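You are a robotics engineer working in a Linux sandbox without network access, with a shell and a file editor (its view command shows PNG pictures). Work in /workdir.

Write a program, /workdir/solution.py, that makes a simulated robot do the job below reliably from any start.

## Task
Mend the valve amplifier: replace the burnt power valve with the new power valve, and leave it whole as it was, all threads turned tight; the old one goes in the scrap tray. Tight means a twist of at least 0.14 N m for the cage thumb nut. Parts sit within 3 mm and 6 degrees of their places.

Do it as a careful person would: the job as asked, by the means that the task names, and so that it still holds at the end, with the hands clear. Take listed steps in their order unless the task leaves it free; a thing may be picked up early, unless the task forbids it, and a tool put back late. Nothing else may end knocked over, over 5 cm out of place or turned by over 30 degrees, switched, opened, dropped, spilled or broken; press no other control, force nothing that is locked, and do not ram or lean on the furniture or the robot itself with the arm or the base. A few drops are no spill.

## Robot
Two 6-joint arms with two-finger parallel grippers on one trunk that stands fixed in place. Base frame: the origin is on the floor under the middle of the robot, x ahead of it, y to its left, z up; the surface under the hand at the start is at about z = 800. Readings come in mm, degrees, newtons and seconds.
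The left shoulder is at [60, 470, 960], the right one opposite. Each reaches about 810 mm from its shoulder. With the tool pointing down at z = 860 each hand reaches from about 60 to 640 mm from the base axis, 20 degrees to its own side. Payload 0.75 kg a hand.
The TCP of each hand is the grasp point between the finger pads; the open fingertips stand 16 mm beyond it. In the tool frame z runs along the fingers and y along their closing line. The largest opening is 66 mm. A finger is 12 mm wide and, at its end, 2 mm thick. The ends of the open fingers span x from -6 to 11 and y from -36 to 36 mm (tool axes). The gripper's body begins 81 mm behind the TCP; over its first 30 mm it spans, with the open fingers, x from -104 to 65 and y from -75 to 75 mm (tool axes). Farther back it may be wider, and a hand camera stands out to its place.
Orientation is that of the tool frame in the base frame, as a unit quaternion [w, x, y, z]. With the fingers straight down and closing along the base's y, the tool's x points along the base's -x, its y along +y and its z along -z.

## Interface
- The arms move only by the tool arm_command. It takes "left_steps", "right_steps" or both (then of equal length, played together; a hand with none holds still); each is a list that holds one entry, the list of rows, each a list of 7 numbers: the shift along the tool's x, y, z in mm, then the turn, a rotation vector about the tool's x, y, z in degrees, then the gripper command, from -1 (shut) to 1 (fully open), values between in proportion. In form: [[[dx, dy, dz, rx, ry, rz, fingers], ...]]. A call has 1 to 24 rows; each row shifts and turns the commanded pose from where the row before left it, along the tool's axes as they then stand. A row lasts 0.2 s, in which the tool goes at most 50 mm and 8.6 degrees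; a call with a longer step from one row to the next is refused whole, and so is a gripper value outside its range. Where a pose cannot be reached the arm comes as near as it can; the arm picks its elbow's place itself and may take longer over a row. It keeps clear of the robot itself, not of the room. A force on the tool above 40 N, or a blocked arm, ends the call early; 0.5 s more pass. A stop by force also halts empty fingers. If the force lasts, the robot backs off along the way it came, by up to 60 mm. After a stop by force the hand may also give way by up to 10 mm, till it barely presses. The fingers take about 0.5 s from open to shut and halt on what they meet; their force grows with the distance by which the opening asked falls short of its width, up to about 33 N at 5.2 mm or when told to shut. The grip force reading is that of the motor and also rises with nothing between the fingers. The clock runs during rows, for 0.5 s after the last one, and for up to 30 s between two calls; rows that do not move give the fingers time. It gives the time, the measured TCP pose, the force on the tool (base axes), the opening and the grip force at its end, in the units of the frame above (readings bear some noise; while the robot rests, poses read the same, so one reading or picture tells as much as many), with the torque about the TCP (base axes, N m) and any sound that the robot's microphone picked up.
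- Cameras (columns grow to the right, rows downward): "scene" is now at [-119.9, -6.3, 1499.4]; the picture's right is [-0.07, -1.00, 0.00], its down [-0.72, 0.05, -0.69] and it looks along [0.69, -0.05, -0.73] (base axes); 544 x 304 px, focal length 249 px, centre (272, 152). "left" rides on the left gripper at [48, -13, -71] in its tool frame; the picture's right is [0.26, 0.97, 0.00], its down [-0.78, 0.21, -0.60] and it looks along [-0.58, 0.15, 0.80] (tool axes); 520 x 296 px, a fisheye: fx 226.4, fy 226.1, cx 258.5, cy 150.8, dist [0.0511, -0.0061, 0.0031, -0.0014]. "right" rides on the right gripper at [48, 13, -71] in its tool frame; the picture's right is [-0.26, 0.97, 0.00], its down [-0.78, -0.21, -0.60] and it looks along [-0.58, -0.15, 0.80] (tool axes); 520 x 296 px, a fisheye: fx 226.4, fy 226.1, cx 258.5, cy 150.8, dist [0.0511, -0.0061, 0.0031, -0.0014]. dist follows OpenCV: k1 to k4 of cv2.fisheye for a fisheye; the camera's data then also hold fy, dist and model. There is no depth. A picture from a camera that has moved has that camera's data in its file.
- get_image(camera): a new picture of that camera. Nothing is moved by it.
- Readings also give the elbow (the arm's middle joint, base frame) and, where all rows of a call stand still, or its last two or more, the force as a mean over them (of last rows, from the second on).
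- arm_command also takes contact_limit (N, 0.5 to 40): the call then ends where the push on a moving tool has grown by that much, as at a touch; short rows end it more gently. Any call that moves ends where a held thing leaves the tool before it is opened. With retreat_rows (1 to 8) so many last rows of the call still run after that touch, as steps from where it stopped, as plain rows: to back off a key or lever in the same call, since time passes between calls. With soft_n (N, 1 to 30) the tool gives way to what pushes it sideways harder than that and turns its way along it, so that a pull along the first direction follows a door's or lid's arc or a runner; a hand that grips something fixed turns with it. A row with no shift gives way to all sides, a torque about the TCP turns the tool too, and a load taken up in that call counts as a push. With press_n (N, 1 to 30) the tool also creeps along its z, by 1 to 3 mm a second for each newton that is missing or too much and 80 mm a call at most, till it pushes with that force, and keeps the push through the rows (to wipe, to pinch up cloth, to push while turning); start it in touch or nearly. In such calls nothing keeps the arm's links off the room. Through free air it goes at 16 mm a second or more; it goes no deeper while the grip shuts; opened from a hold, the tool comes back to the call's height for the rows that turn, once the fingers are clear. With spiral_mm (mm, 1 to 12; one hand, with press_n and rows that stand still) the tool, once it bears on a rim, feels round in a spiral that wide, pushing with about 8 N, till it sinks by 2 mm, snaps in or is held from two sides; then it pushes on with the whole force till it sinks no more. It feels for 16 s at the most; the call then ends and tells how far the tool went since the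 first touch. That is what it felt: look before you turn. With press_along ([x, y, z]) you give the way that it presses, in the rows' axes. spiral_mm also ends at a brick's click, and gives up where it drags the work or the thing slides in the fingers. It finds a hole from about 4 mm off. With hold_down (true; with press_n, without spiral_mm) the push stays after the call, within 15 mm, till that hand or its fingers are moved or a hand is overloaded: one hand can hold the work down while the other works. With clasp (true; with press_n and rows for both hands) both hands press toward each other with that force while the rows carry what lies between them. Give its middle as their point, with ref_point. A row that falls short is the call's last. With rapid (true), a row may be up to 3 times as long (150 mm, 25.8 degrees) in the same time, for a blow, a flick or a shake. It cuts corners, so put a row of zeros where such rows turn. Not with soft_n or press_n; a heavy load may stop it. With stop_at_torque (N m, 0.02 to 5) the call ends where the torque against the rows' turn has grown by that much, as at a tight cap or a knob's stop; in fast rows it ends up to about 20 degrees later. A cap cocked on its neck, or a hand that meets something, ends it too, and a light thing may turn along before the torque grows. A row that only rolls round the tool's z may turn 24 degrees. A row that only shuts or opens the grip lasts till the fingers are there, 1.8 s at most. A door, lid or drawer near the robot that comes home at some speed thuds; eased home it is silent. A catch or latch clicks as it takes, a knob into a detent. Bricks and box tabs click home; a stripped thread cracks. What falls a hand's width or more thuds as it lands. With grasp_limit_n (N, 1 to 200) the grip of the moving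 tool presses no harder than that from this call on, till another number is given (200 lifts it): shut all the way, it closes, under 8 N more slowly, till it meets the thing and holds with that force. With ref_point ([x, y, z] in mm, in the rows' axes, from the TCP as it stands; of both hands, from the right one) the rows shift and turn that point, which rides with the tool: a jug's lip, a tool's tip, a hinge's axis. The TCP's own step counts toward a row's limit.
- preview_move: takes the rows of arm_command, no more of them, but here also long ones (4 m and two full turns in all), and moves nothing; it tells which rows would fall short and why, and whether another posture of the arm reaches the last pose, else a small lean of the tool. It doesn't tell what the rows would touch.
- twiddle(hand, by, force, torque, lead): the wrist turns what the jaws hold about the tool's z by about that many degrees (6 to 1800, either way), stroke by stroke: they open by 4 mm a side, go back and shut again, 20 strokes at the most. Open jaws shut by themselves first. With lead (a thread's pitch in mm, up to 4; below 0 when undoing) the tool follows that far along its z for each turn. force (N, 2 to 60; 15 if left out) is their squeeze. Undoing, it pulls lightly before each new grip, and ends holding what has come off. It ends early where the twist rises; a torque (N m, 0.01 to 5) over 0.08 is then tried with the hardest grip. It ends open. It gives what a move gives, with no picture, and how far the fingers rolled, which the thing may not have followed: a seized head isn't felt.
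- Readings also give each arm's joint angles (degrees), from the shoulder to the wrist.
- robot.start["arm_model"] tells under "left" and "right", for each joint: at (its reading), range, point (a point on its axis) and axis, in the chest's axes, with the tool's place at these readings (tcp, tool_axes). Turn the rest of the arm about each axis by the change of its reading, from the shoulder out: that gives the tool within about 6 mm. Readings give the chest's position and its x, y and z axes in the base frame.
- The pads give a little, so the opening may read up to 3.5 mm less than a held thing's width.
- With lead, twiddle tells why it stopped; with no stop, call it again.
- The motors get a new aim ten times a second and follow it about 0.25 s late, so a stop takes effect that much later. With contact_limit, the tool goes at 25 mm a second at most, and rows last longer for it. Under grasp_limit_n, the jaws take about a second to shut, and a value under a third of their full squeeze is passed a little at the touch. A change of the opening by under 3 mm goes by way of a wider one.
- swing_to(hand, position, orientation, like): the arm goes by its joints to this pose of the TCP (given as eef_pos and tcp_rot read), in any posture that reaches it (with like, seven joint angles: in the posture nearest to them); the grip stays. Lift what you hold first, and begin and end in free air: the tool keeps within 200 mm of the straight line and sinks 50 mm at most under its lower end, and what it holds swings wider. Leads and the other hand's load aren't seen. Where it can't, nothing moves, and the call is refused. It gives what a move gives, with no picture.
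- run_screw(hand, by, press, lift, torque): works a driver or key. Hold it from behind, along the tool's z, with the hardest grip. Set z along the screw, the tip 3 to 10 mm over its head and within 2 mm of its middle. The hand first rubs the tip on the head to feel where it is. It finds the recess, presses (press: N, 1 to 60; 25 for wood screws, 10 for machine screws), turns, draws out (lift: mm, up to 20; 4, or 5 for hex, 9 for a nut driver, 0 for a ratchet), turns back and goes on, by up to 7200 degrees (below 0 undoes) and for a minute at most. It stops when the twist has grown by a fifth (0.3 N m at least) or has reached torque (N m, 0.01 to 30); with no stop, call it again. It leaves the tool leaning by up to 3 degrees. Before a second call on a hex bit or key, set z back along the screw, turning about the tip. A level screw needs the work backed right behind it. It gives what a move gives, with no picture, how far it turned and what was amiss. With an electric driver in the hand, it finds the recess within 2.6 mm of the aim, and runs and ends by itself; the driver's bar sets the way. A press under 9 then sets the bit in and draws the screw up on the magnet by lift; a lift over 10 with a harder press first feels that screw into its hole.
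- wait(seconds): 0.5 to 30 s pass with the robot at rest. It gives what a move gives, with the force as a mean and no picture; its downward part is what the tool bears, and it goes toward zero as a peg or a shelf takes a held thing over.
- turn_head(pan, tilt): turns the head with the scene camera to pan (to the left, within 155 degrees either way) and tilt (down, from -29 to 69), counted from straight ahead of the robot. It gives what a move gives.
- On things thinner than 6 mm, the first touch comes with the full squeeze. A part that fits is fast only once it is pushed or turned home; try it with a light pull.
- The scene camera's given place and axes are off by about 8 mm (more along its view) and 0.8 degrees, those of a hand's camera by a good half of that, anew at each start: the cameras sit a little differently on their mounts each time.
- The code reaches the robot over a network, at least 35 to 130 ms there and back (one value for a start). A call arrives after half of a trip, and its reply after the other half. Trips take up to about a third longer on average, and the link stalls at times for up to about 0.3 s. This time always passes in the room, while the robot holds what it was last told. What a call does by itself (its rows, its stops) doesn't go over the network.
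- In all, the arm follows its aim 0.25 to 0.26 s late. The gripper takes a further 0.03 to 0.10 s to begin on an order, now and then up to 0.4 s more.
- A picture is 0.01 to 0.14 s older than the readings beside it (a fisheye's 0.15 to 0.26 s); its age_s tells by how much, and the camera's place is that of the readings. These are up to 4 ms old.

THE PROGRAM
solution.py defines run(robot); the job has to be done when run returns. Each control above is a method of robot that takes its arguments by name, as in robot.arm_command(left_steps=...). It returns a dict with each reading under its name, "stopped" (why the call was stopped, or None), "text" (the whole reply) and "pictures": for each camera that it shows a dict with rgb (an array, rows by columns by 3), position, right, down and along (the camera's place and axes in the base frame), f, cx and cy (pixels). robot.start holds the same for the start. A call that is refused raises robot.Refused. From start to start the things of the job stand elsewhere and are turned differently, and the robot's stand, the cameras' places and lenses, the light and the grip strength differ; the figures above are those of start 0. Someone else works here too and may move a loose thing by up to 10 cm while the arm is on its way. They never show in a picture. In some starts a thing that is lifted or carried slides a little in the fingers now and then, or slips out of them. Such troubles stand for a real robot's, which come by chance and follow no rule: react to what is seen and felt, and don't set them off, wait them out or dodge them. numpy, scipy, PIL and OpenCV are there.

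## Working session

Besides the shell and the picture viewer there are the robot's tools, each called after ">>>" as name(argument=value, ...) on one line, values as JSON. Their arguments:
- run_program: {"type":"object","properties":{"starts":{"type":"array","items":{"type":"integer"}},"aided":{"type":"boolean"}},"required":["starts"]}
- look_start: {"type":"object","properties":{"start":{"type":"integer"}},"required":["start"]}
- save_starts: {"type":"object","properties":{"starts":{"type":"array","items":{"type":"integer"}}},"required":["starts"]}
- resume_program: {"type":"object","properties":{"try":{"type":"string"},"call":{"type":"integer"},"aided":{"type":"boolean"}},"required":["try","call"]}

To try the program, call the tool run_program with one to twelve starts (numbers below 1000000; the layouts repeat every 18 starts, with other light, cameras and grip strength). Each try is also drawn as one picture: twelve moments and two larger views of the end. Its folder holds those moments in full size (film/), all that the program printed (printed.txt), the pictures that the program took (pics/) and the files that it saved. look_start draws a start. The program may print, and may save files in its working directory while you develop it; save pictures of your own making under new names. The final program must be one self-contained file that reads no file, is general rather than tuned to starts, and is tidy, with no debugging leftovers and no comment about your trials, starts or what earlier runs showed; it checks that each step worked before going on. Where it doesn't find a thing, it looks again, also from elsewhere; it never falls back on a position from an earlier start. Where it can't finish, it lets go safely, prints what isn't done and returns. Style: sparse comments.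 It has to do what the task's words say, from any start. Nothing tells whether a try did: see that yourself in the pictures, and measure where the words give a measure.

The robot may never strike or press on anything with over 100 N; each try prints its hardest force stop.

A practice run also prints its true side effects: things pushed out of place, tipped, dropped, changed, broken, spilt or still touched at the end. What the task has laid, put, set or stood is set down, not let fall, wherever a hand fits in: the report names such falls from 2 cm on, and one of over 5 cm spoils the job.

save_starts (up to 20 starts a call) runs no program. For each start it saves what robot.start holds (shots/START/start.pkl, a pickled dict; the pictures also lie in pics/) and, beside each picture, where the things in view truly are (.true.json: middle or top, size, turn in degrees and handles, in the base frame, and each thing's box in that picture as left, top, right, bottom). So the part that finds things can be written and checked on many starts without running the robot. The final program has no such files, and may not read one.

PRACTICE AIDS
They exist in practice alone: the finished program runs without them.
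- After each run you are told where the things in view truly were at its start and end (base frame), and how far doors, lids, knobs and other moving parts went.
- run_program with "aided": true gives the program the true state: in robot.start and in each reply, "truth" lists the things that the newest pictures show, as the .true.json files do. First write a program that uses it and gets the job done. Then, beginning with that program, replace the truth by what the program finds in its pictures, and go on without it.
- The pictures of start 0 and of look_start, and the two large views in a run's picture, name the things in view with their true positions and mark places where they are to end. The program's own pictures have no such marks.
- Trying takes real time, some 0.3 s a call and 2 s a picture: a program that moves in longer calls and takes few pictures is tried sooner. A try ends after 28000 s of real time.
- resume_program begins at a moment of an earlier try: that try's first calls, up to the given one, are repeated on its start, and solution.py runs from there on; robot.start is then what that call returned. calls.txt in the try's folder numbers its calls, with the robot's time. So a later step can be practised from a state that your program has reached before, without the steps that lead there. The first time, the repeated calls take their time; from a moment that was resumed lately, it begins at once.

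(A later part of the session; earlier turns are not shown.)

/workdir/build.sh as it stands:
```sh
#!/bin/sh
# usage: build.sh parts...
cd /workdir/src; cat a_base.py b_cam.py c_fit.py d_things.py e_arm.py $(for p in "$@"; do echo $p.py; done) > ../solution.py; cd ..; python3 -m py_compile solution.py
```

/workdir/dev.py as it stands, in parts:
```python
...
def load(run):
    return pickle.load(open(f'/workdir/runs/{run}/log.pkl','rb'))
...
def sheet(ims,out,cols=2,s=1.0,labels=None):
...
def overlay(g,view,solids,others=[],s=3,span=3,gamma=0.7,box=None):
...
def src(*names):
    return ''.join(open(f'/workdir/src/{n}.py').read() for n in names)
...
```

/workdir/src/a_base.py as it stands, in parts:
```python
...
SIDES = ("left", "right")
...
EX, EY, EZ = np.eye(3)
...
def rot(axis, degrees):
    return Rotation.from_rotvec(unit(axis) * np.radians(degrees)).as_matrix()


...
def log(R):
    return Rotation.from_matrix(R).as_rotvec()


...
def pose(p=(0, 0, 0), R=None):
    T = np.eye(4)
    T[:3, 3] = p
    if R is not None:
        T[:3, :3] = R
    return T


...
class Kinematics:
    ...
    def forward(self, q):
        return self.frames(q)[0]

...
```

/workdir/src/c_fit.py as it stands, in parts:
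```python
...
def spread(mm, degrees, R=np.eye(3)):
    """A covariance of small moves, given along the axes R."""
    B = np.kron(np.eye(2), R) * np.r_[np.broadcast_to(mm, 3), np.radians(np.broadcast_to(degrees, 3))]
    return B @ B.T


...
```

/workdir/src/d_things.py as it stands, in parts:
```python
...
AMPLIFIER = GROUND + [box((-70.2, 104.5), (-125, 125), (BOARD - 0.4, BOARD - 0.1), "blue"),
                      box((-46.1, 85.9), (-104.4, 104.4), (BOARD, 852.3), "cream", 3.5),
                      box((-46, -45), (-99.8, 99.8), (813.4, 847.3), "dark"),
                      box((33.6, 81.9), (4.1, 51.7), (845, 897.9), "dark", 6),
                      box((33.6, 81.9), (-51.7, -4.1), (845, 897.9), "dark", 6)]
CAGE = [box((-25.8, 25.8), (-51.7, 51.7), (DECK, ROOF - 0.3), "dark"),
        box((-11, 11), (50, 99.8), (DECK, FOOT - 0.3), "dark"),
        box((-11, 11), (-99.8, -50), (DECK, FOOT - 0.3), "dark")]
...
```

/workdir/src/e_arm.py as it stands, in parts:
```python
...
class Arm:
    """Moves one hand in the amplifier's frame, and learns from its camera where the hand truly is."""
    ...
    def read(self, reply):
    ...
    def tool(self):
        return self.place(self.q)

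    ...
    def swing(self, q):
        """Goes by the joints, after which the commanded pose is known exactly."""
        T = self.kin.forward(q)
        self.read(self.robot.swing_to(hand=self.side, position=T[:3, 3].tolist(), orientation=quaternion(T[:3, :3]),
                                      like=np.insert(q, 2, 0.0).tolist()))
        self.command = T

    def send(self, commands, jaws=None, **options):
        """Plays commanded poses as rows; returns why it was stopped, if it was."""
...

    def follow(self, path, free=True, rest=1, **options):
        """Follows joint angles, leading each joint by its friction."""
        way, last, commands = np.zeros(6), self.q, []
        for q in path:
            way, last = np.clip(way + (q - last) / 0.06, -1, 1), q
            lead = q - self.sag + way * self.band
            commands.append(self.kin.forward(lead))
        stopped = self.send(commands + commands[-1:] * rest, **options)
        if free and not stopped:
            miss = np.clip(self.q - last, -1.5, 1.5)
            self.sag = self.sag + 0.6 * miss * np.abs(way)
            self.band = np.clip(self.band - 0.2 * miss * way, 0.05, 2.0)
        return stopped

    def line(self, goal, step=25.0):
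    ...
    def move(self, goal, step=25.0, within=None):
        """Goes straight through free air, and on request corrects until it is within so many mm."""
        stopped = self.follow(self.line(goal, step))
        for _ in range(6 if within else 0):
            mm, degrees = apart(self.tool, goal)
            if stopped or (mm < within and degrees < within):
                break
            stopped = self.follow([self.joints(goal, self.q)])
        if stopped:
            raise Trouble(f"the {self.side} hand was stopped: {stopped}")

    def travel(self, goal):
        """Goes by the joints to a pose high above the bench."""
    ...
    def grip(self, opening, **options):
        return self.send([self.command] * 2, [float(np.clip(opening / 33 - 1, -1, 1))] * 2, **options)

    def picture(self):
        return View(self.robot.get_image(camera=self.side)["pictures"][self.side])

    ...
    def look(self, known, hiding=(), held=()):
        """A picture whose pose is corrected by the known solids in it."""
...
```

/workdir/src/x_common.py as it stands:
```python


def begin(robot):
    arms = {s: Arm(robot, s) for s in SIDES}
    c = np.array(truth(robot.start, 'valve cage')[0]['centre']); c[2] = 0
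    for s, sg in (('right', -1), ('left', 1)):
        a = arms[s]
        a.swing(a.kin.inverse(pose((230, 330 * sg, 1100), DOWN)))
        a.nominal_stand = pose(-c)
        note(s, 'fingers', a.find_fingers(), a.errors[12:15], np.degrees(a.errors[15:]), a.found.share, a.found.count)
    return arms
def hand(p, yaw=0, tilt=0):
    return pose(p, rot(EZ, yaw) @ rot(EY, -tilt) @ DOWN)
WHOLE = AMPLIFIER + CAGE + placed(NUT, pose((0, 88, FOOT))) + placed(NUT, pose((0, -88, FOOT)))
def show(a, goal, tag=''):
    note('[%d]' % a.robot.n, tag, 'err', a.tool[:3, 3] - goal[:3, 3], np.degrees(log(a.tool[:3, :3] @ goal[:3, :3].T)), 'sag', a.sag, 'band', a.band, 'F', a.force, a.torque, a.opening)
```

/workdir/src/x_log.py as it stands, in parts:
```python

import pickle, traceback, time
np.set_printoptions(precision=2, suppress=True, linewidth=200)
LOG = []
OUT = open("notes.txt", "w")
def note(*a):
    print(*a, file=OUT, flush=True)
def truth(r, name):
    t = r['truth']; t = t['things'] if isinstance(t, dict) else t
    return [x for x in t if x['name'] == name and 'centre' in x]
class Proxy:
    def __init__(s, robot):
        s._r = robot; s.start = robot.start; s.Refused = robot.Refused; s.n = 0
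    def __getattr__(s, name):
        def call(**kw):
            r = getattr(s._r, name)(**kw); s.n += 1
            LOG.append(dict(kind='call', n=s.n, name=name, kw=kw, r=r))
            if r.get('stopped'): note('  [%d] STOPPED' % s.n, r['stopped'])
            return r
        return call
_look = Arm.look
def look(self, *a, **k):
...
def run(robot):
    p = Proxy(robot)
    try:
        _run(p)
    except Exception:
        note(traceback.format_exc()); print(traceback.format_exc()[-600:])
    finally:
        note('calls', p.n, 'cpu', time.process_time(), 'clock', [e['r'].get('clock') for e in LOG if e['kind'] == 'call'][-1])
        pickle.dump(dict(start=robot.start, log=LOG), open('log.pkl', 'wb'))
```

View /workdir/tmp/a.png

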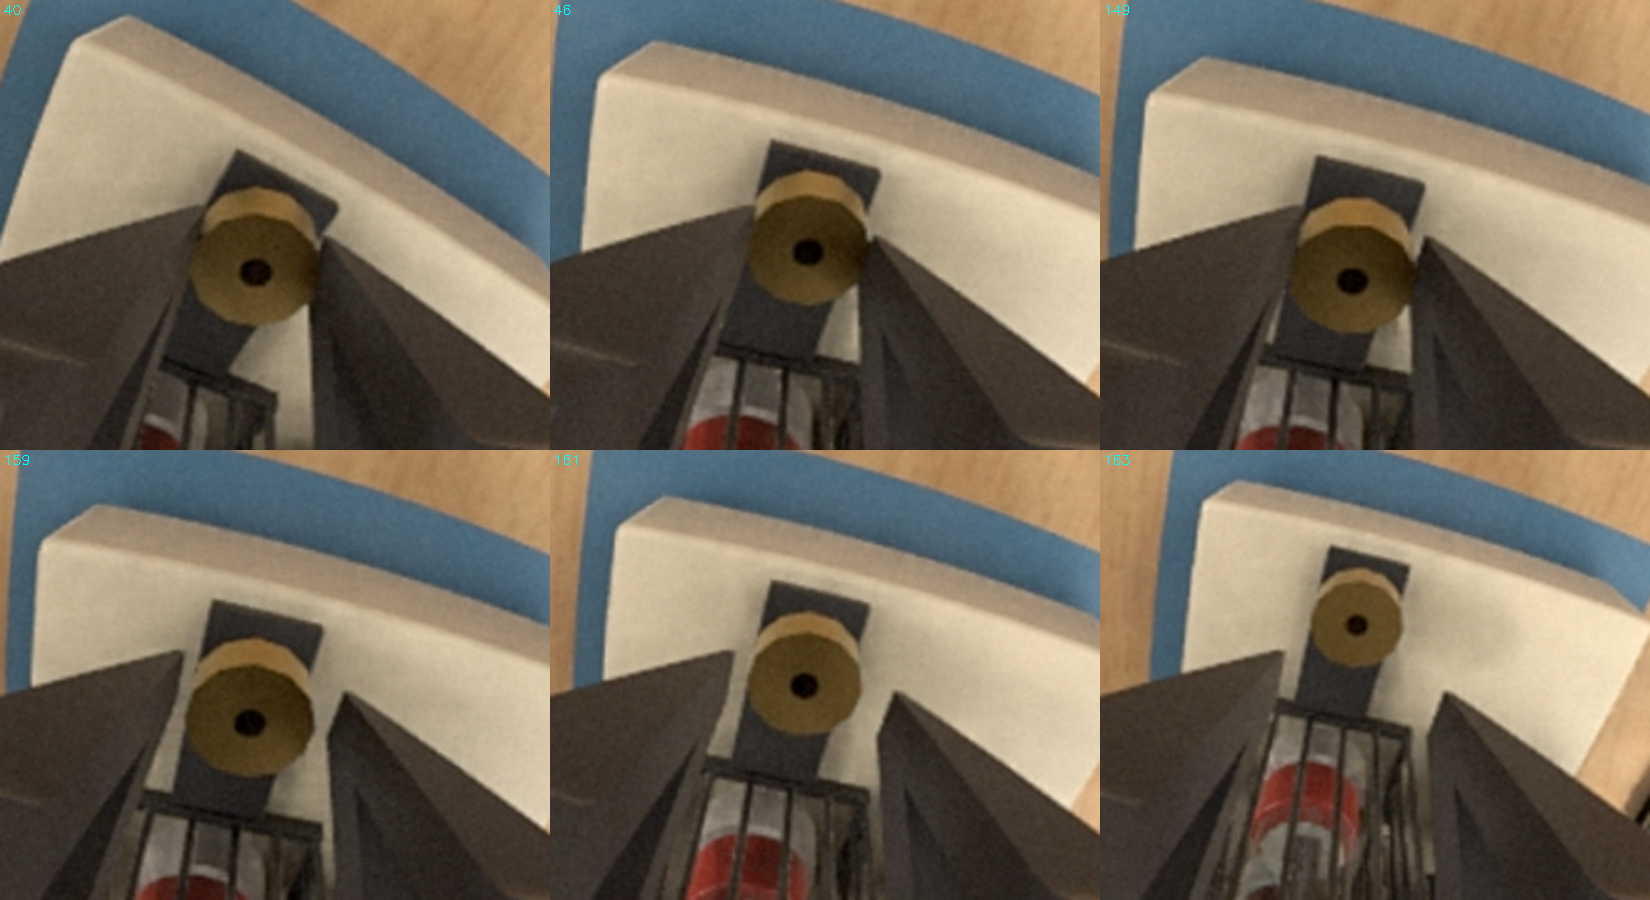

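```bash
cd /workdir && python3 - <<'EOF'
s=open('src/e_arm.py').read()
s=s.replace("""        stopped = self.send(commands + commands[-1:] * rest, **options)
""","""        relaxed = [self.kin.forward(last - self.sag)] if free else []
        stopped = self.send(commands + commands[-1:] + relaxed, **options)
""").replace("def follow(self, path, free=True, rest=1, **options):","def follow(self, path, free=True, **options):").replace("range(6 if within else 0)","range(10 if within else 0)")
open('src/e_arm.py','w').write(s)
s=open('src/x_log.py').read()
s=s.replace("""        def call(**kw):
""","""        def call(**kw):
            STATE[s.n] = snapshot()
""").replace("s.n = 0","s.n = RESUME[1] if RESUME else 0").replace("LOG = []","""LOG = []
STATE = {}
def snapshot():
    return pickle.dumps({k: {a: b for a, b in vars(o).items() if a not in ('robot', 'reply', 'kin', 'found', 'arms')} for k, o in LIVE.items()})
def restore(k, o):
    vars(o).update(pickle.loads(pickle.load(open('/workdir/runs/%s/state.pkl' % RESUME[0], 'rb'))[RESUME[1]])[k])
_init = Arm.__init__
def init(self, robot, side):
    if RESUME:
        now = robot.start; robot.start = pickle.load(open('/workdir/runs/%s/log.pkl' % RESUME[0], 'rb'))['start']
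        _init(self, robot, side); FIRST.append(robot.start); robot.start = now
        if os.path.exists('/workdir/runs/%s/state.pkl' % RESUME[0]): restore(side, self)
    else:
        _init(self, robot, side)
    LIVE[side] = self
Arm.__init__ = init
LIVE = {}
FIRST = []""").replace("import pickle,","import os, pickle,").replace("""        pickle.dump(dict(start=robot.start, log=LOG), open('log.pkl', 'wb'))""","""        STATE[p.n] = snapshot(); pickle.dump(STATE, open('state.pkl', 'wb'))
        pickle.dump(dict(start=FIRST[0] if FIRST else robot.start, log=LOG), open('log.pkl', 'wb'))""").replace("[e['r'].get('clock') for e in LOG if e['kind'] == 'call'][-1]","max(e['r'].get('clock') or 0 for e in LOG if e['kind'] == 'call')")
open('src/x_log.py','w').write(s)
s=open('src/x_common.py').read()
s+='''RESUME = None
def roll(T, d): return T @ pose(R=rot(EZ, d))
BARE = [copy.copy(s) for s in AMPLIFIER]; BARE[2].weight = 0
def nuts(): return [t['centre'] + [t['yaw']] for t in truth([e for e in LOG if e['kind'] == 'call' and e['name'] == 'get_image'][-1]['r'], 'cage thumb nut')]
'''
open('src/x_common.py','w').write(s)
EOF
cat > src/x_exp4.py <<'EOF'
RESUME = ('007_start0', 163)
def strokes(a, C, sg, n, pat, shut=17, op=27):
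    o, s = op / 33 - 1, shut / 33 - 1
    P = {'B': ([-15, 0, 14.5, 15, 0, -14.5], [s, s, s, o, o, o]),
         'C': ([-15, -14.7, 0, 14.7, 15, 14.8, 0, -14.8], [s, s, s, s, o, o, o, o]),
         'D': ([-15, -14.7, 0, 14.7, 15, 14.8, 0, -14.8], [o, s, s, s, s, o, o, o]),
         'E': ([-14.7, -15, -15, 0, 14.7, 15, 15, 0], [o, o, s, s, s, s, o, o])}[pat]
    t0 = a.reply['clock']
    st = a.send([roll(C, -15 * sg)] + [roll(C, sg * d) for d in P[0]] * n + [C], [o] + P[1] * n + [o])
    t = a.reply['clock'] - t0
    a.look(BARE + CAGE); note('strokes', pat, sg, n, st, round(t, 1), a.tool[:3, 3], a.force, a.torque, a.opening, nuts()[0])
def run(robot):
    arms = {s: Arm(robot, s) for s in SIDES}; a = arms['left']
    L = pickle.load(open('/workdir/runs/007_start0/log.pkl', 'rb'))['log']; e = [e for e in L if e['kind'] == 'look'][-1]
    a.errors = e['errors']; a.nominal_stand = pose((-355, -80, 0)); a.q = e['q']; a.seen_at = a.q
    a.cov = block_diag(np.eye(6) * 0.04, spread(1, 0.3), spread(0.2, 0.05)); a.jaws = 28 / 33 - 1; a.sag = np.array([0, 1.2, .3, 0, .1, 0]); a.swing(a.q)
    a.look(BARE + CAGE)
    G = hand((0, 88, 895), -90); a.move(G, within=0.6); show(a, G); a.look(BARE + CAGE)
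    G = hand((0, 88, 882), -90); a.move(G, step=5, within=0.6); show(a, G); a.look(BARE + CAGE); note(nuts())
    a.grip(0); show(a, G, 'shut')
    for dz in (3, 6, 10):
        a.follow(a.line(pose((0, 0, dz)) @ G), free=False); show(a, G, 'pull')
        if a.force[2] < -8: break
    else:
        a.look(BARE + CAGE); note(nuts())
        a.move(hand((0, 88, 905), -90)); a.look(BARE + CAGE); note(nuts())
        a.move(hand((0, 120, 900), -90)); a.look(BARE + CAGE); note(nuts())
        a.move(hand((25, 105, 890), -90, -25)); a.look(BARE + CAGE); note(nuts())
        G = hand((0, 88, 892), -90); a.move(G, within=0.5); show(a, G); a.look(BARE + CAGE); note(nuts())
        for z in (887, 884, 882, 880):
            G = hand((0, 88, z), -90); a.follow(a.line(G), free=False); show(a, G, 'down')
        a.look(BARE + CAGE); note(nuts())
        a.send([roll(a.command, 15)] * 2); show(a, G, 'turn'); a.grip(27); a.look(BARE + CAGE); note(nuts())
        for k, pat in enumerate('BCDEBCDE'):
            G = hand((0, 88, 882 - k * 0.5), -90); a.move(G, within=0.6); show(a, G)
            strokes(a, a.command, 1, 8, pat)
EOF
./build.sh x_common x_exp4 x_log
```

```text
(no output)
```

>>> resume_program(try="007_start0", call=163, aided=true)

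```text
start 0: the program ran to its end; ended at 560 s after 99 calls; force stops 0; side effects: none; picture: runs/008_start0/film.png
truly, at the start (base frame, mm): valve cage middle [355.0, 80.0, 900.0], turned -90.0 degrees; power valve middle [355.0, 107.0, 895.0], turned -90.0 degrees; power valve middle [490.0, -143.0, 839.0], turned 159.0 degrees; cage thumb nut middle [355.0, 168.0, 864.0], turned -90.0 degrees; cage thumb nut middle [355.0, -8.0, 864.0], turned -90.0 degrees; burnt power valve middle [355.0, 53.0, 895.0], turned -90.0 degrees; scrap tray top [352.0, -142.0, 813.0], turned 121.0 degrees; valve amplifier middle [375.0, 80.0, 854.0], turned -90.0 degrees; amplifier service board middle [360.0, 80.0, 812.0], turned -90.0 degrees; scrap tray middle [352.0, -142.0, 821.0], turned 121.0 degrees; pickup bobbin middle [525.0, 90.0, 807.0], turned -87.0 degrees; cell tester middle [550.0, 230.0, 814.0], turned -90.0 degrees; pickup bobbin middle [575.0, 90.0, 807.0], turned -88.0 degrees; guitar bridge middle [530.0, -25.0, 806.0], turned -90.0 degrees; jack plug middle [518.0, 350.0, 807.0], turned -90.0 degrees; pick punch lever middle [553.0, -250.0, 880.0], turned to -0.0 degrees (shut 0.0, open 10.0)
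truly, at the end (base frame, mm): valve cage middle [355.0, 81.0, 900.0], turned -90.0 degrees; power valve middle [355.0, 108.0, 895.0], turned -90.0 degrees; power valve middle [490.0, -143.0, 839.0], turned 159.0 degrees; cage thumb nut middle [354.0, 169.0, 867.0], turned 92.0 degrees; cage thumb nut middle [355.0, -7.0, 864.0], turned -89.0 degrees; burnt power valve middle [355.0, 54.0, 895.0], turned -90.0 degrees; scrap tray top [352.0, -142.0, 813.0], turned 120.0 degrees; valve amplifier middle [375.0, 81.0, 854.0], turned -90.0 degrees; amplifier service board middle [360.0, 80.0, 812.0], turned -90.0 degrees; pickup bobbin middle [525.0, 90.0, 807.0], turned -87.0 degrees; cell tester middle [550.0, 230.0, 814.0], turned -90.0 degrees; cell tester test button middle [577.0, 202.0, 824.0], slid to -0.0 (shut 0.0, open 3.0); pickup bobbin middle [575.0, 90.0, 807.0], turned -88.0 degrees; jack plug middle [518.0, 350.0, 807.0], turned -90.0 degrees; guitar bridge middle [530.0, -25.0, 806.0], turned -90.0 degrees; jack plug middle [518.0, 390.0, 807.0], turned -90.0 degrees
truly, parts that move: pick punch lever turns from 0 (shut) to 10 (open) degrees: -0 at the start, -0 to -0 on the way, -0 at the end; cell tester test button slides from 0 (shut) to 3 (open) mm: -0 at the start, -0 to -0 on the way, -0 at the end
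```

```bash
cd /workdir; ls runs; sed 's/sag.*F \[/F [/; s/np.float64//' runs/008*/notes.txt | cut -c1-220
```

```text
002_start1
003_start0
004_start0
005_start0
005_start14
005_start16
006_start0
007_start0
008_start0
  [165] look left True (123, (0.87), array([-0.28,  1.48, -0.2 ]))
[166]  err [-0.43 -0.09  0.22] [-0.03 -0.05  0.01] F [-0.6  0.  -1.1] [-0.02 -0.02  0.03] 27.7
  [167] look left True (105, (0.78), array([-0.18, -0.33,  0.66]))
[169]  err [-0.08  0.26  0.26] [ 0.08  0.   -0.04] F [0.2 0.5 0. ] [ 0.02 -0.02  0.  ] 27.7
  [170] look left True (109, (0.77), array([-0.04, -0.17,  0.13]))
[[354.0, 169.0, 869.0, 9.0], [355.0, -7.0, 864.0, -90.0]]
[171] shut err [0.15 0.39 0.25] [ 0.04 -0.06 -0.38] F [-0.2  1.   0.2] [-0.03  0.18 -0.13] 20.3
[172] pull err [-0.15  0.19  1.06] [ 0.21  0.1  -0.06] F [ 0.4  0.4 -1.1] [-0.07 -0.06 -0.02] 20.3
[173] pull err [ 0.54 -0.14  4.46] [ 0.04  0.1  -0.06] F [ 0.3  0.  -2.3] [-0.1  -0.06 -0.03] 20.3
[174] pull err [ 0.25 -0.14  8.17] [0.21 0.1  0.1 ] F [ 1.  -1.3 -2.9] [-0.06 -0.13 -0.01] 20.3
  [175] look left True (95, (0.79), array([0.08, 0.05, 0.17]))
[[354.0, 168.0, 877.0, 10.0], [355.0, -7.0, 864.0, -90.0]]
  [177] look left True (98, (0.83), array([ 0.48,  0.39, -0.05]))
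[[355.0, 169.0, 890.0, 10.0], [355.0, -7.0, 864.0, -90.0]]
  [179] look left True (61, (0.65), array([ 0.12, -0.57,  0.38]))
[[354.0, 201.0, 886.0, 10.0], [355.0, -7.0, 864.0, -90.0]]
  [181] look left False False
[[380.0, 191.0, 887.0, 10.0], [355.0, -7.0, 864.0, -90.0]]
[189]  err [0.27 0.38 0.06] [ 0.19  0.14 -0.12] F [ 0.3 -0.9  0.1] [ 0.05  0.09 -0.04] 20.3
  [190] look left True (100, (0.83), array([ 0.03,  0.58, -0.26]))
[[355.0, 169.0, 879.0, 11.0], [355.0, -7.0, 864.0, -90.0]]
[191] down err [-0.65  0.65 -3.67] [0.24 0.27 0.37] F [ 1.2 -0.8  1.1] [0.06 0.07 0.01] 20.3
[192] down err [ 0.36 -0.06  1.47] [-0.17 -0.3  -0.28] F [ 2.1 -2.8 -1.7] [0.04 0.07 0.03] 20.3
[193] down err [-0.15  0.34 -0.1 ] [-0.09  0.11  0.05] F [-0.8  1.2 14. ] [ 0.11  0.1  -0.11] 20.3
[194] down err [-0.05  0.25  1.8 ] [-0.01  0.03  0.05] F [-2.3  2.4 19.4] [ 0.14  0.18 -0.07] 20.3
  [195] look left True (101, (0.8), array([-0.16, -0.22, -0.07]))
[[354.0, 169.0, 869.0, 12.0], [355.0, -7.0, 864.0, -90.0]]
[196] turn err [0.07 0.42 1.86] [  0.05  -0.1  -14.06] F [-0.9  2.3 15.3] [0.06 0.2  0.07] 20.3
  [198] look left True (116, (0.66), array([-0.02, -0.13, -0.05]))
[[354.0, 169.0, 869.0, -2.0], [355.0, -7.0, 864.0, -90.0]]
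[206]  err [0.49 0.27 0.12] [ 0.04 -0.05 -0.12] F [-0.1  0.   0.6] [-0.03 -0.03 -0.01] 27.4
  [210] look left True (67, (0.46), array([ 0.08, -0.13,  0.1 ]))
strokes B 1 8 None 12.0 [  0.73  87.8  883.05] [ 0.5 -0.9  0.2] [ 0.07  0.02 -0.04] 26.8 [355.0, 169.0, 869.0, -36.0]
[214]  err [ 0.33 -0.38  0.15] [-0.11 -0.05  0.38] F [-1.6  1.4 -0.4] [-0.04 -0.04  0.02] 26.8
  [218] look left True (77, (0.53), array([ 0.03, -0.11,  0.09]))
strokes C 1 8 None 15.2 [  0.51  87.64 882.89] [ 2.  -1.2  0.2] [0.04 0.09 0.  ] 26.6 [354.0, 169.0, 869.0, -76.0]
[225]  err [0.31 0.15 0.19] [-0.11 -0.22  0.41] F [-0.8  0.9 -0.1] [-0.01 -0.03  0.01] 26.6
  [229] look left False False
strokes D 1 8 None 14.9 [  0.3   88.04 881.9 ] [ 0.1 -0.7  0.4] [-0.01 -0.01  0.01] 26.8 [354.0, 169.0, 868.0, 72.0]
[233]  err [-0.09 -0.14  0.51] [ 0.05 -0.06 -0.24] F [ 0.3  0.5 -0.3] [-0.05 -0.06 -0.01] 26.8
  [237] look left True (108, (0.76), array([-0.05, -0.02,  0.05]))
strokes E 1 8 None 21.5 [ -0.09  87.76 881.68] [-0.6  1.9  0.2] [-0.04 -0.05  0.01] 27.5 [354.0, 169.0, 868.0, -149.0]
[238]  err [-0.38  0.37 -0.01] [0.14 0.01 0.07] F [-0.1  0.3 -1.1] [ 0.   -0.05  0.  ] 27.5
  [242] look left False False
strokes B 1 8 None 12.0 [ -0.3   87.45 880.58] [-0.4  0.3  0.6] [-0.04 -0.04 -0.03] 26.6 [354.0, 169.0, 868.0, -162.0]
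[243]  err [-0.09  0.07 -0.51] [0.14 0.01 0.07] F [ 0.6 -0.9  0.3] [0.03 0.03 0.  ] 26.6
  [247] look left True (60, (0.43), array([-0.28, -0.04, -0.04]))
strokes C 1 8 None 15.7 [ -0.39  87.69 879.5 ] [ 1.3 -0.9 -0.2] [0.06 0.01 0.02] 27.0 [354.0, 169.0, 868.0, 128.0]
[251]  err [-0.49  0.08  0.01] [-0.11  0.09  0.07] F [-0.8  1.5 -1.3] [-0.06 -0.05  0.02] 27.0
  [255] look left False False
strokes D 1 8 None 15.1 [ -0.68  88.49 879.72] [-2.5  1.7 -1.2] [-0.06 -0.05  0.03] 26.6 [354.0, 169.0, 867.0, -57.0]
[258]  err [-0.08  0.49 -0.18] [ 0.13  0.01 -0.25] F [-0.4 -0.1 -1.1] [0.06 0.05 0.02] 26.6
  [262] look left True (111, (0.77), array([-0.19,  0.12, -0.11]))
strokes E 1 8 None 22.0 [ -0.03  87.85 879.16] [ 1.2 -1.5  0.7] [ 0.06  0.06 -0.01] 27.5 [354.0, 169.0, 867.0, 92.0]
calls 262 cpu 2.9602027 clock 560.3
```

```bash
cd /workdir && cat >> dev.py <<'EOF'
def looks(g,run):
    L=load(run)['log']; I={e['n']:e['r']['pictures'][e['kw']['camera']] for e in L if e['kind']=='call' and e['name']=='get_image'}
    out={}
    for e in L:
        if e['kind']=='look':
            v=g['View'](I[e['n']]); v.T=e['T']; v.e=e; v.tool=e['T']@g['inv'](e['mount']); v.hand=g['placed'](g['fingers'](e['opening']),v.tool); out[e['n']]=v
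    return out
EOF
cat > t.py <<'EOF'
from dev import *
exec(src('a_base','b_cam','c_fit','d_things','e_arm','x_common'))
V=looks(globals(),'008_start0')
sheet([overlay(globals(),V[n],BARE+CAGE,V[n].hand,s=2.4,box=(90,0,430,230)) for n in (179,181,229,237)],'a.png',2)
EOF
python3 t.py
```

```text
(no output)
```

View /workdir/tmp/a.png

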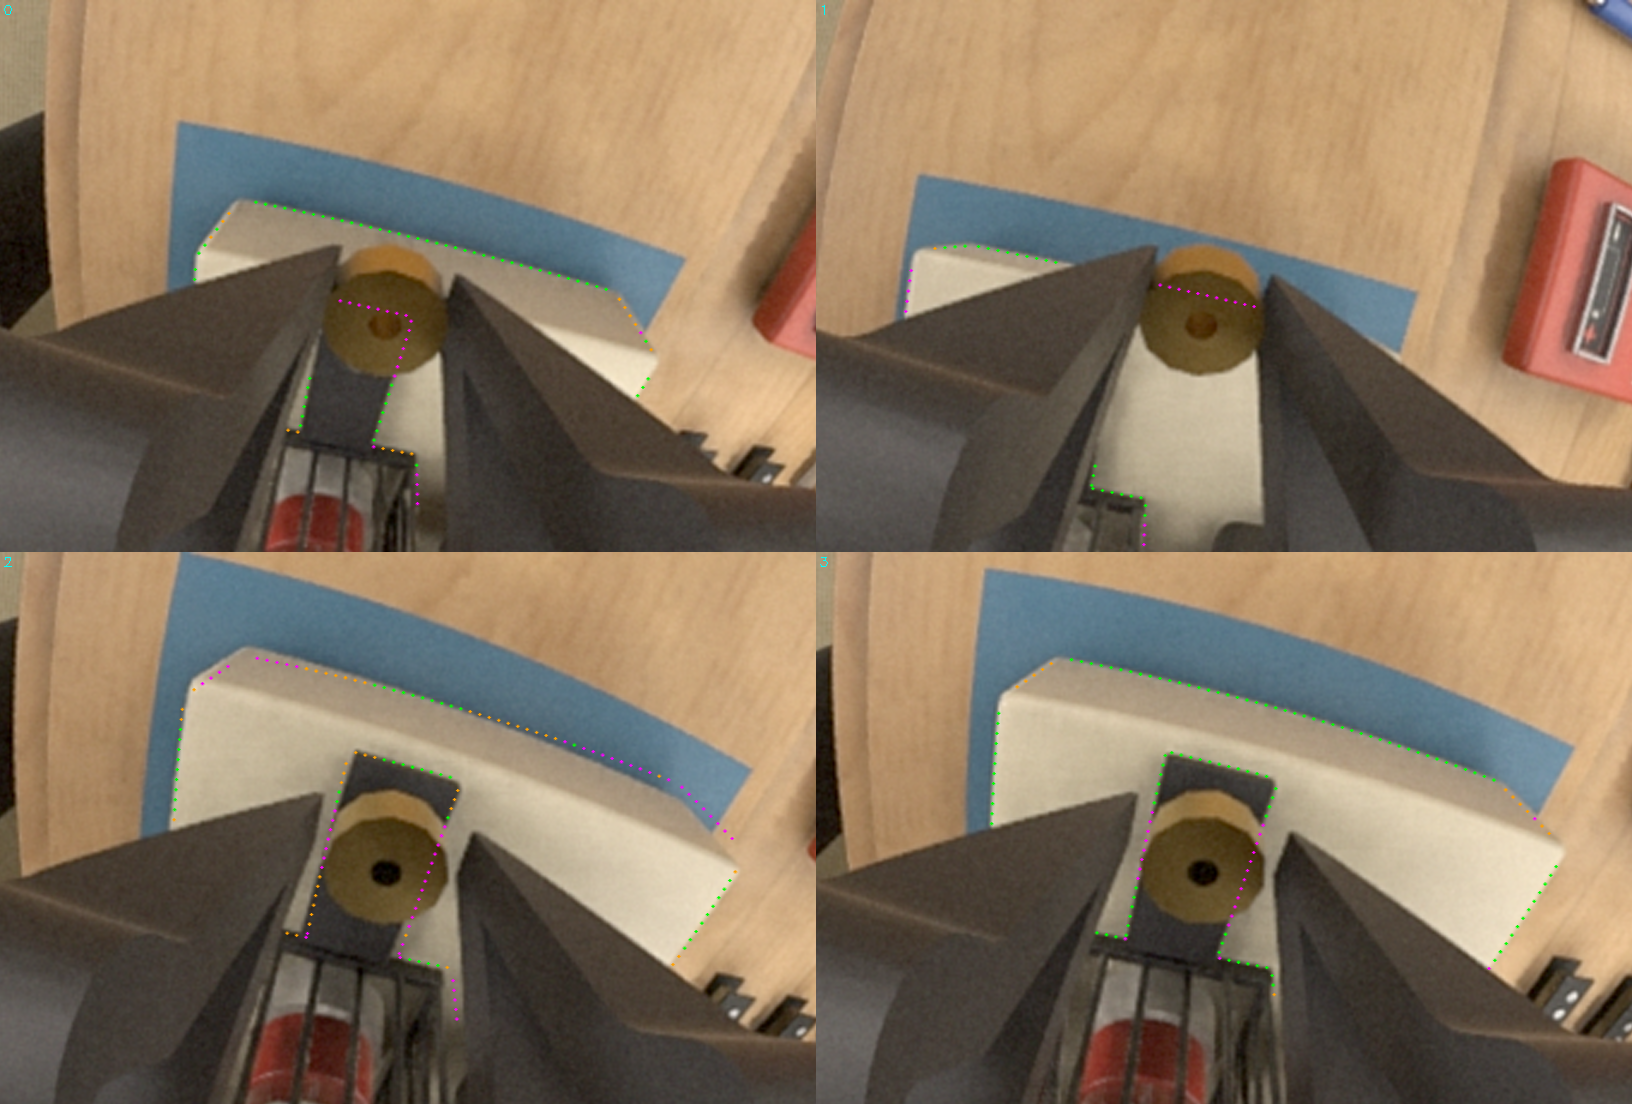

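```bash
cd /workdir && head -3 runs/008_start0/calls.txt; tail -2 runs/008_start0/calls.txt; cat > src/x_exp5.py <<'EOF'
def run(robot):
    arms = begin(robot)
    a = arms['left']; mode = {80: 0, 180: 1, 130: 2}[round(truth(robot.start, 'valve cage')[0]['centre'][1])]
    for G in (hand((-40, 60, 1050)), hand((0, 88, 1000), -90)):
        a.travel(G); a.look(WHOLE)
    a.grip(30)
    G = hand((0, 88, 895), -90); a.move(G, within=0.8); a.look(WHOLE)
    G = hand((0, 88, 878), -90); a.move(G, step=5, within=0.6); show(a, G); a.look(WHOLE); note(nuts())
    C = a.command; o = 27 / 33 - 1
    def slow(sg, shut, n=1, step=3):
        for k in range(n):
            a.send([roll(C, -15 * sg)] * 3, [o] * 3); a.grip(shut); out = []; q0 = a.q[5]
            for d in range(step, 31, step):
                a.send([roll(C, sg * (d - 15))]); out.append((abs(a.q[5] - q0) - d, a.torque[2]))
                if 'sound' in a.reply['text'] or 'crack' in a.reply['text']: note(a.reply['text'][-200:])
            note('slow', sg, shut, a.opening, a.reply['left_grip_force']); note(np.array(out).T); a.grip(27); a.picture(); note(nuts()[0])
    slow(-1, 0, 2)
    if mode == 0:
        slow(1, 0, 8)
    if mode == 1:
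        slow(1, 19.5, 4); slow(1, 18.5, 2); slow(1, 17.5, 2); slow(-1, 0, 1)
    if mode == 2:
        for k in range(4):
            a.send([roll(C, -15)] * 3, [o] * 3); q = a.q
            r = robot.twiddle(hand='left', by=30, torque=0.2); a.read(r); note(r['text'].split('head pan')[1], a.q - q, a.opening); a.picture(); note(nuts()[0]); a.swing(q); C = roll(a.command, 15)
        slow(-1, 0, 1)
EOF
./build.sh x_common x_exp5 x_log
```

```text
1 1.7 s swing_to
2 1.8 s get_image
3 3.5 s swing_to
261 560.3 s arm_command
262 560.4 s get_image
```

>>> run_program(starts=[0,1,3], aided=true)

```text
start 0: the program ran to its end; ended at 147 s after 162 calls; force stops 0; side effects: none; picture: runs/009_start0/film.png
truly, at the start (base frame, mm): valve cage middle [355.0, 80.0, 900.0], turned -90.0 degrees; power valve middle [355.0, 107.0, 895.0], turned -90.0 degrees; power valve middle [490.0, -143.0, 839.0], turned 159.0 degrees; cage thumb nut middle [355.0, 168.0, 864.0], turned -90.0 degrees; cage thumb nut middle [355.0, -8.0, 864.0], turned -90.0 degrees; burnt power valve middle [355.0, 53.0, 895.0], turned -90.0 degrees; scrap tray top [352.0, -142.0, 813.0], turned 121.0 degrees; valve amplifier middle [375.0, 80.0, 854.0], turned -90.0 degrees; amplifier service board middle [360.0, 80.0, 812.0], turned -90.0 degrees; scrap tray middle [352.0, -142.0, 821.0], turned 121.0 degrees; pickup bobbin middle [525.0, 90.0, 807.0], turned -87.0 degrees; cell tester middle [550.0, 230.0, 814.0], turned -90.0 degrees; pickup bobbin middle [575.0, 90.0, 807.0], turned -88.0 degrees; guitar bridge middle [530.0, -25.0, 806.0], turned -90.0 degrees; jack plug middle [518.0, 350.0, 807.0], turned -90.0 degrees; pick punch lever middle [553.0, -250.0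, 880.0], turned to -0.0 degrees (shut 0.0, open 10.0)
truly, at the end (base frame, mm): valve cage middle [355.0, 80.0, 900.0], turned -90.0 degrees; power valve middle [355.0, 107.0, 895.0], turned -90.0 degrees; power valve middle [490.0, -143.0, 839.0], turned 159.0 degrees; cage thumb nut middle [355.0, 168.0, 864.0], turned -135.0 degrees; cage thumb nut middle [355.0, -8.0, 864.0], turned -90.0 degrees; burnt power valve middle [355.0, 53.0, 895.0], turned -90.0 degrees; scrap tray top [352.0, -142.0, 813.0], turned 120.0 degrees; valve amplifier middle [375.0, 80.0, 854.0], turned -90.0 degrees; amplifier service board middle [360.0, 80.0, 812.0], turned -90.0 degrees; pickup bobbin middle [525.0, 90.0, 807.0], turned -87.0 degrees; cell tester middle [550.0, 230.0, 814.0], turned -90.0 degrees; cell tester test button middle [577.0, 202.0, 824.0], slid to -0.0 (shut 0.0, open 3.0); pickup bobbin middle [575.0, 90.0, 807.0], turned -88.0 degrees; jack plug middle [518.0, 350.0, 807.0], turned -90.0 degrees; guitar bridge middle [530.0, -25.0, 806.0], turned -90.0 degrees; jack plug middle [518.0, 390.0, 807.0], turned -90.0 degrees
truly, parts that move: pick punch lever turns from 0 (shut) to 10 (open) degrees: -0 at the start, -0 to -0 on the way, -0 at the end; cell tester test button slides from 0 (shut) to 3 (open) mm: -0 at the start, -0 to -0 on the way, -0 at the end

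start 1: the program ran to its end; ended at 156 s after 176 calls; force stops 0; side effects: none; picture: runs/009_start1/film.png
truly, at the start (base frame, mm): valve cage middle [405.0, 180.0, 900.0], turned -90.0 degrees; power valve middle [405.0, 207.0, 895.0], turned -90.0 degrees; power valve middle [326.0, 260.0, 824.0], turned -135.0 degrees; cage thumb nut middle [405.0, 268.0, 864.0], turned -90.0 degrees; cage thumb nut middle [405.0, 92.0, 864.0], turned -90.0 degrees; burnt power valve middle [405.0, 153.0, 895.0], turned -90.0 degrees; scrap tray top [370.0, -20.0, 813.0], turned -90.0 degrees; valve amplifier middle [425.0, 180.0, 854.0], turned -90.0 degrees; felt polishing pad middle [600.0, -280.0, 820.0], turned -90.0 degrees; ukulele middle [780.0, -460.0, 831.0], turned -90.0 degrees; amplifier service board middle [410.0, 180.0, 812.0], turned -90.0 degrees; ukulele c string middle [768.0, -454.0, 860.0], slid to -0.0 (shut 0.0, open 2.0); pick punch lever middle [603.0, -150.0, 880.0], turned to -0.0 degrees (shut 0.0, open 10.0); ukulele g string middle [768.0, -442.0, 860.0], slid to -0.0 (shut 0.0, open 2.0); cell tester middle [600.0, 330.0, 814.0], turned -90.0 degrees; wax tin middle [710.0, -285.0, 810.0], turned -90.0 degrees
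truly, at the end (base frame, mm): valve cage middle [406.0, 180.0, 900.0], turned -90.0 degrees; power valve middle [406.0, 207.0, 895.0], turned -90.0 degrees; power valve middle [324.0, 258.0, 824.0], turned -135.0 degrees; cage thumb nut middle [406.0, 268.0, 864.0], turned -90.0 degrees; cage thumb nut middle [405.0, 92.0, 864.0], turned -90.0 degrees; burnt power valve middle [406.0, 153.0, 895.0], turned -90.0 degrees; scrap tray top [370.0, -20.0, 813.0], turned -90.0 degrees; valve amplifier middle [426.0, 180.0, 854.0], turned -90.0 degrees; amplifier service board middle [410.0, 180.0, 812.0], turned -90.0 degrees; pickup bobbin middle [575.0, 190.0, 807.0], turned -87.0 degrees; cell tester middle [600.0, 330.0, 814.0], turned -90.0 degrees; cell tester test button middle [627.0, 302.0, 824.0], slid to -0.0 (shut 0.0, open 3.0); pickup bobbin middle [625.0, 190.0, 807.0], turned -88.0 degrees; jack plug middle [568.0, 450.0, 807.0], turned -90.0 degrees; guitar bridge middle [580.0, 75.0, 806.0], turned -90.0 degrees; jack plug middle [568.0, 490.0, 807.0], turned -90.0 degrees
truly, parts that move: ukulele c string slides from 0 (shut) to 2 (open) mm: -0 at the start, -0 to -0 on the way, -0 at the end; pick punch lever turns from 0 (shut) to 10 (open) degrees: -0 at the start, -0 to -0 on the way, -0 at the end; ukulele g string slides from 0 (shut) to 2 (open) mm: -0 at the start, -0 to -0 on the way, -0 at the end; cell tester test button slides from 0 (shut) to 3 (open) mm: -0 at the start, -0 to -0 on the way, -0 at the end

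start 3: the program ran to its end; ended at 101 s after 78 calls; force stops 0; side effects: va chassis is still touched; picture: runs/009_start3/film.png
truly, at the start (base frame, mm): valve cage middle [405.0, 130.0, 900.0], turned -90.0 degrees; power valve middle [405.0, 157.0, 895.0], turned -90.0 degrees; power valve middle [325.0, 37.0, 824.0], turned -171.0 degrees; cage thumb nut middle [405.0, 218.0, 864.0], turned -90.0 degrees; cage thumb nut middle [405.0, 42.0, 864.0], turned -90.0 degrees; burnt power valve middle [405.0, 103.0, 895.0], turned -90.0 degrees; scrap tray top [370.0, -70.0, 813.0], turned -90.0 degrees; valve amplifier middle [425.0, 130.0, 854.0], turned -90.0 degrees; scrap tray middle [370.0, -70.0, 821.0], turned -90.0 degrees; amplifier service board middle [410.0, 130.0, 812.0], turned -90.0 degrees; pickup bobbin middle [575.0, 140.0, 807.0], turned -87.0 degrees; cell tester middle [600.0, 280.0, 814.0], turned -90.0 degrees; pickup bobbin middle [625.0, 140.0, 807.0], turned -88.0 degrees; jack plug middle [568.0, 400.0, 807.0], turned -90.0 degrees; guitar bridge middle [580.0, 25.0, 806.0], turned -90.0 degrees; pick punch lever middle [603.0, -200.0, 880.0], turned to -0.0 degrees (shut 0.0, open 10.0)
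truly, at the end (base frame, mm): valve cage middle [404.0, 130.0, 900.0], turned -90.0 degrees; power valve middle [404.0, 157.0, 895.0], turned -90.0 degrees; power valve middle [328.0, 38.0, 824.0], turned -171.0 degrees; cage thumb nut middle [404.0, 218.0, 864.0], turned -100.0 degrees; cage thumb nut middle [405.0, 42.0, 864.0], turned -90.0 degrees; burnt power valve middle [404.0, 103.0, 895.0], turned -90.0 degrees; scrap tray top [370.0, -70.0, 813.0], turned -90.0 degrees; valve amplifier middle [424.0, 130.0, 854.0], turned -90.0 degrees; amplifier service board middle [410.0, 130.0, 812.0], turned -90.0 degrees; pickup bobbin middle [575.0, 140.0, 807.0], turned -87.0 degrees; cell tester middle [600.0, 280.0, 814.0], turned -90.0 degrees; cell tester test button middle [627.0, 252.0, 824.0], slid to -0.0 (shut 0.0, open 3.0); pickup bobbin middle [625.0, 140.0, 807.0], turned -88.0 degrees; jack plug middle [568.0, 400.0, 807.0], turned -90.0 degrees; guitar bridge middle [580.0, 25.0, 806.0], turned -90.0 degrees; jack plug middle [568.0, 440.0, 807.0], turned -90.0 degrees
truly, parts that move: pick punch lever turns from 0 (shut) to 10 (open) degrees: -0 at the start, -0 to -0 on the way, -0 at the end; cell tester test button slides from 0 (shut) to 3 (open) mm: -0 at the start, -0 to -0 on the way, -0 at the end
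```

```bash
cd /workdir; sed 's/sag.*F \[/F [/; s/np.float64//' runs/009*/notes.txt | grep -v look | cut -c1-200
```

```text
right fingers True [-4.86  3.91  4.17] [-0.46 -0.4   0.26] 0.884393063583815 153
left fingers True [ 1.36  2.32 -0.47] [ 0.01  0.17 -0.13] 0.7529411764705882 128
[21]  err [-0.21 -0.49 -0.16] [-0.22  0.07  0.06] F [ 1.2 -1.2  0.4] [0.08 0.08 0.01] 30.1
[[355.0, 168.0, 864.0, -90.0], [355.0, -8.0, 864.0, -90.0]]
slow -1 0 20.3 32.8
[[-1.32 -1.12 -1.35 -1.15 -0.82 -1.27 -1.19 -0.43 -0.84 -0.95]
 [-0.07 -0.06 -0.06 -0.07 -0.04 -0.05 -0.05 -0.06 -0.02 -0.02]]
[355.0, 168.0, 864.0, -61.0]
slow -1 0 20.3 32.9
[[-1.05 -1.13 -0.84 -0.94 -0.69 -0.6  -1.08 -0.86 -1.1  -1.03]
 [-0.03 -0.06 -0.04 -0.04 -0.03 -0.02 -0.03 -0.06 -0.03 -0.07]]
[355.0, 168.0, 864.0, -31.0]
slow 1 0 20.3 32.9
[[-0.4  -0.52 -0.58 -0.83 -0.47 -0.35 -0.75 -0.14 -0.79 -0.32]
 [ 0.05  0.01  0.01  0.05  0.05 -0.01  0.02  0.01  0.06  0.04]]
[355.0, 168.0, 864.0, -60.0]
slow 1 0 20.3 33.4
[[-0.09  0.16  0.1  -0.11 -0.22 -0.27 -0.18 -0.63 -0.25 -0.6 ]
 [ 0.02  0.04  0.03  0.07 -0.01  0.04  0.03  0.04  0.09  0.05]]
[355.0, 168.0, 864.0, -88.0]
slow 1 0 20.3 33.4
[[-0.61 -1.08 -0.87 -0.94 -0.73 -1.43 -1.07 -1.8  -1.6  -1.79]
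 [ 0.03  0.08  0.12  0.09  0.09  0.18  0.19  0.24  0.22  0.25]]
[355.0, 168.0, 864.0, -117.0]
slow 1 0 20.5 33.2
[[-1.67 -1.76 -1.96 -2.03 -1.96 -1.89 -1.8  -1.32 -1.36 -0.98]
 [ 0.29  0.34  0.35  0.36  0.34  0.32  0.29  0.21  0.17  0.13]]
[355.0, 168.0, 864.0, -127.0]
slow 1 0 20.9 33.4
[[-0.54 -0.72 -1.23 -1.74 -1.82 -1.41 -1.44 -1.43 -1.41 -1.14]
 [ 0.09  0.19  0.27  0.3   0.34  0.33  0.3   0.24  0.21  0.17]]
[355.0, 168.0, 864.0, -129.0]
slow 1 0 20.9 32.9
[[-1.11 -0.96 -0.91 -1.63 -2.08 -1.43 -2.05 -1.67 -1.76 -0.98]
 [ 0.12  0.13  0.17  0.27  0.31  0.33  0.39  0.29  0.28  0.19]]
[355.0, 168.0, 864.0, -132.0]
slow 1 0 20.9 33.1
[[-0.54 -0.32 -0.74 -0.73 -1.14 -1.37 -2.02 -1.76 -1.73 -0.87]
 [ 0.17  0.14  0.11  0.22  0.26  0.33  0.36  0.32  0.29  0.21]]
[355.0, 168.0, 864.0, -134.0]
slow 1 0 20.9 32.9
[[-1.09 -0.81 -0.8  -0.8  -1.27 -1.72 -1.76 -1.83 -1.22 -1.04]
 [ 0.17  0.16  0.08  0.14  0.22  0.33  0.33  0.34  0.3   0.22]]
[355.0, 168.0, 864.0, -135.0]
calls 162 cpu 2.247166332 clock 146.7
right fingers True [ 5.61  3.08 -8.12] [-0.03  0.54  0.17] 0.8802395209580839 147
left fingers True [-5.74  4.85  4.9 ] [-0.21 -0.04 -0.26] 0.8011695906432749 137
[21]  err [-0.23  0.16  0.06] [ 0.03  0.18 -0.  ] F [-1.7  1.3 -1.1] [-0.03  0.02 -0.02] 30.0
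[[405.0, 268.0, 864.0, -90.0], [405.0, 92.0, 864.0, -90.0]]
slow -1 0 20.2 32.7
[[-0.31 -0.19 -0.81 -0.53 -0.57 -0.5  -0.18 -0.58 -0.33 -0.28]
 [ 0.   -0.05 -0.08 -0.03 -0.03 -0.03 -0.03 -0.06 -0.01 -0.03]]
[405.0, 268.0, 864.0, -60.0]
slow -1 0 20.2 32.8
[[-0.16 -0.29 -0.21 -0.52 -0.36 -0.24 -0.49 -0.21 -0.29 -0.54]
 [-0.02 -0.02 -0.01 -0.03 -0.02 -0.05 -0.03 -0.03 -0.04  0.04]]
[405.0, 268.0, 864.0, -30.0]
slow 1 19.5 20.8 9.7
[[-0.24 -0.22 -0.45 -0.63 -0.55 -0.51 -0.43 -0.5  -0.44 -0.47]
 [ 0.01  0.06  0.03  0.03  0.04  0.05  0.02  0.01  0.05  0.05]]
[405.0, 268.0, 864.0, -59.0]
slow 1 19.5 20.8 9.1
[[-0.42 -0.39 -0.43 -0.12 -0.59 -0.27 -0.45 -0.48 -0.62 -0.68]
 [-0.01  0.04  0.    0.08  0.02  0.08  0.06  0.08  0.14  0.09]]
[406.0, 268.0, 864.0, -88.0]
slow 1 19.5 21.4 10.7
[[-0.4  -0.74 -0.99 -0.82 -0.74 -0.98 -1.03 -1.   -1.04 -0.93]
 [ 0.09  0.05  0.08  0.12  0.13  0.13  0.16  0.14  0.15  0.08]]
[406.0, 268.0, 864.0, -107.0]
slow 1 19.5 21.1 11.9
[[-0.73 -0.3  -1.01 -0.02 -0.45 -0.53 -0.87 -0.88 -0.91 -0.88]
 [ 0.11  0.06  0.08  0.03  0.07  0.14  0.16  0.14  0.1   0.12]]
[406.0, 268.0, 864.0, -109.0]
slow 1 18.5 21.0 16.7
[[-0.88 -1.   -0.49 -0.88 -0.65 -0.6  -0.83 -1.18 -0.64 -0.7 ]
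 [ 0.2   0.13  0.11  0.1   0.07  0.08  0.12  0.16  0.1   0.14]]
[406.0, 268.0, 864.0, -111.0]
slow 1 18.5 20.8 16.4
[[-1.02 -0.93 -0.74 -1.   -0.54 -0.77 -0.53 -0.89 -1.17 -1.35]
 [ 0.19  0.16  0.11  0.11  0.08  0.08  0.1   0.1   0.19  0.2 ]]
[406.0, 268.0, 864.0, -113.0]
slow 1 17.5 20.7 18.7
[[-1.53 -1.55 -1.48 -0.92 -1.13 -1.06 -0.85 -1.01 -1.21 -1.52]
 [ 0.21  0.21  0.18  0.1   0.1   0.08  0.08  0.1   0.17  0.21]]
[406.0, 268.0, 864.0, -115.0]
slow 1 17.5 20.7 18.9
[[-1.12 -1.32 -0.91 -0.91 -0.93 -0.49 -1.02 -0.55 -0.82 -0.55]
 [ 0.28  0.26  0.17  0.18  0.16  0.11  0.08  0.02  0.07  0.12]]
[406.0, 268.0, 864.0, -119.0]
slow -1 0 20.4 33.2
[[-1.82 -1.65 -1.61 -1.82 -1.4  -1.4  -1.63 -1.48 -1.28 -1.24]
 [-0.22 -0.26 -0.17 -0.15 -0.13 -0.1  -0.07 -0.1  -0.08 -0.05]]
[406.0, 268.0, 864.0, -90.0]
calls 176 cpu 2.316260424 clock 156.0
right fingers True [ 4.    2.58 -7.62] [-0.08  0.03 -0.01] 0.8606060606060606 142
left fingers True [ 4.05 -2.23 -1.47] [ 0.08  0.18 -0.38] 0.7988165680473372 135
[19]  err [-0.07  0.44 -0.31] [ 0.05 -0.05  0.19] F [ 2.1 -1.  -1. ] [ 0.04  0.03 -0.03] 29.9
[[405.0, 218.0, 864.0, -90.0], [405.0, 42.0, 864.0, -90.0]]
slow -1 0 20.2 32.7
[[-0.52 -0.54 -0.24 -0.05 -0.75 -0.89 -0.24  0.28 -0.33 -0.49]
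 [-0.07 -0.07 -0.08 -0.06 -0.03 -0.06 -0.04 -0.02 -0.04 -0.03]]
[405.0, 218.0, 864.0, -60.0]
slow -1 0 20.2 33.3
[[-0.68 -0.39 -0.5  -0.69 -0.36 -0.71  0.1  -0.49 -0.38 -0.42]
 [-0.01 -0.04 -0.06 -0.03 -0.02 -0.04  0.   -0.05 -0.08  0.01]]
[405.0, 218.0, 864.0, -30.0]
, tilt: [10.7, 39.7]
fingers rolled: 30.0
strokes: 1 [  0.02   0.02   0.03  -0.19  -0.14 -29.96] 32.9
[405.0, 218.0, 864.0, -60.0]
, tilt: [10.7, 39.7]
fingers rolled: 30.0
strokes: 1 [ -0.09   0.01   0.04   0.04  -0.18 -30.02] 32.7
[405.0, 218.0, 864.0, -88.0]
, tilt: [10.7, 39.7]
fingers rolled: 30.0
strokes: 1 [ -0.15  -0.04   0.05  -0.24   0.31 -29.72] 32.7
[404.0, 218.0, 864.0, -100.0]
, tilt: [10.7, 39.7]
fingers rolled: 30.0
strokes: 2 [ 0.06  0.23 -0.67 -0.44  0.77 -1.45] 37.0
[404.0, 218.0, 864.0, -101.0]
slow -1 0 22.1 33.0
[[-0.13 -0.51 -0.53 -0.38 -1.35 -1.84 -2.58 -2.97 -2.4  -2.47]
 [ 0.1   0.05  0.07  0.07 -0.09 -0.35 -0.56 -0.53 -0.48 -0.45]]
[404.0, 218.0, 864.0, -100.0]
calls 78 cpu 2.030990206 clock 100.8
```

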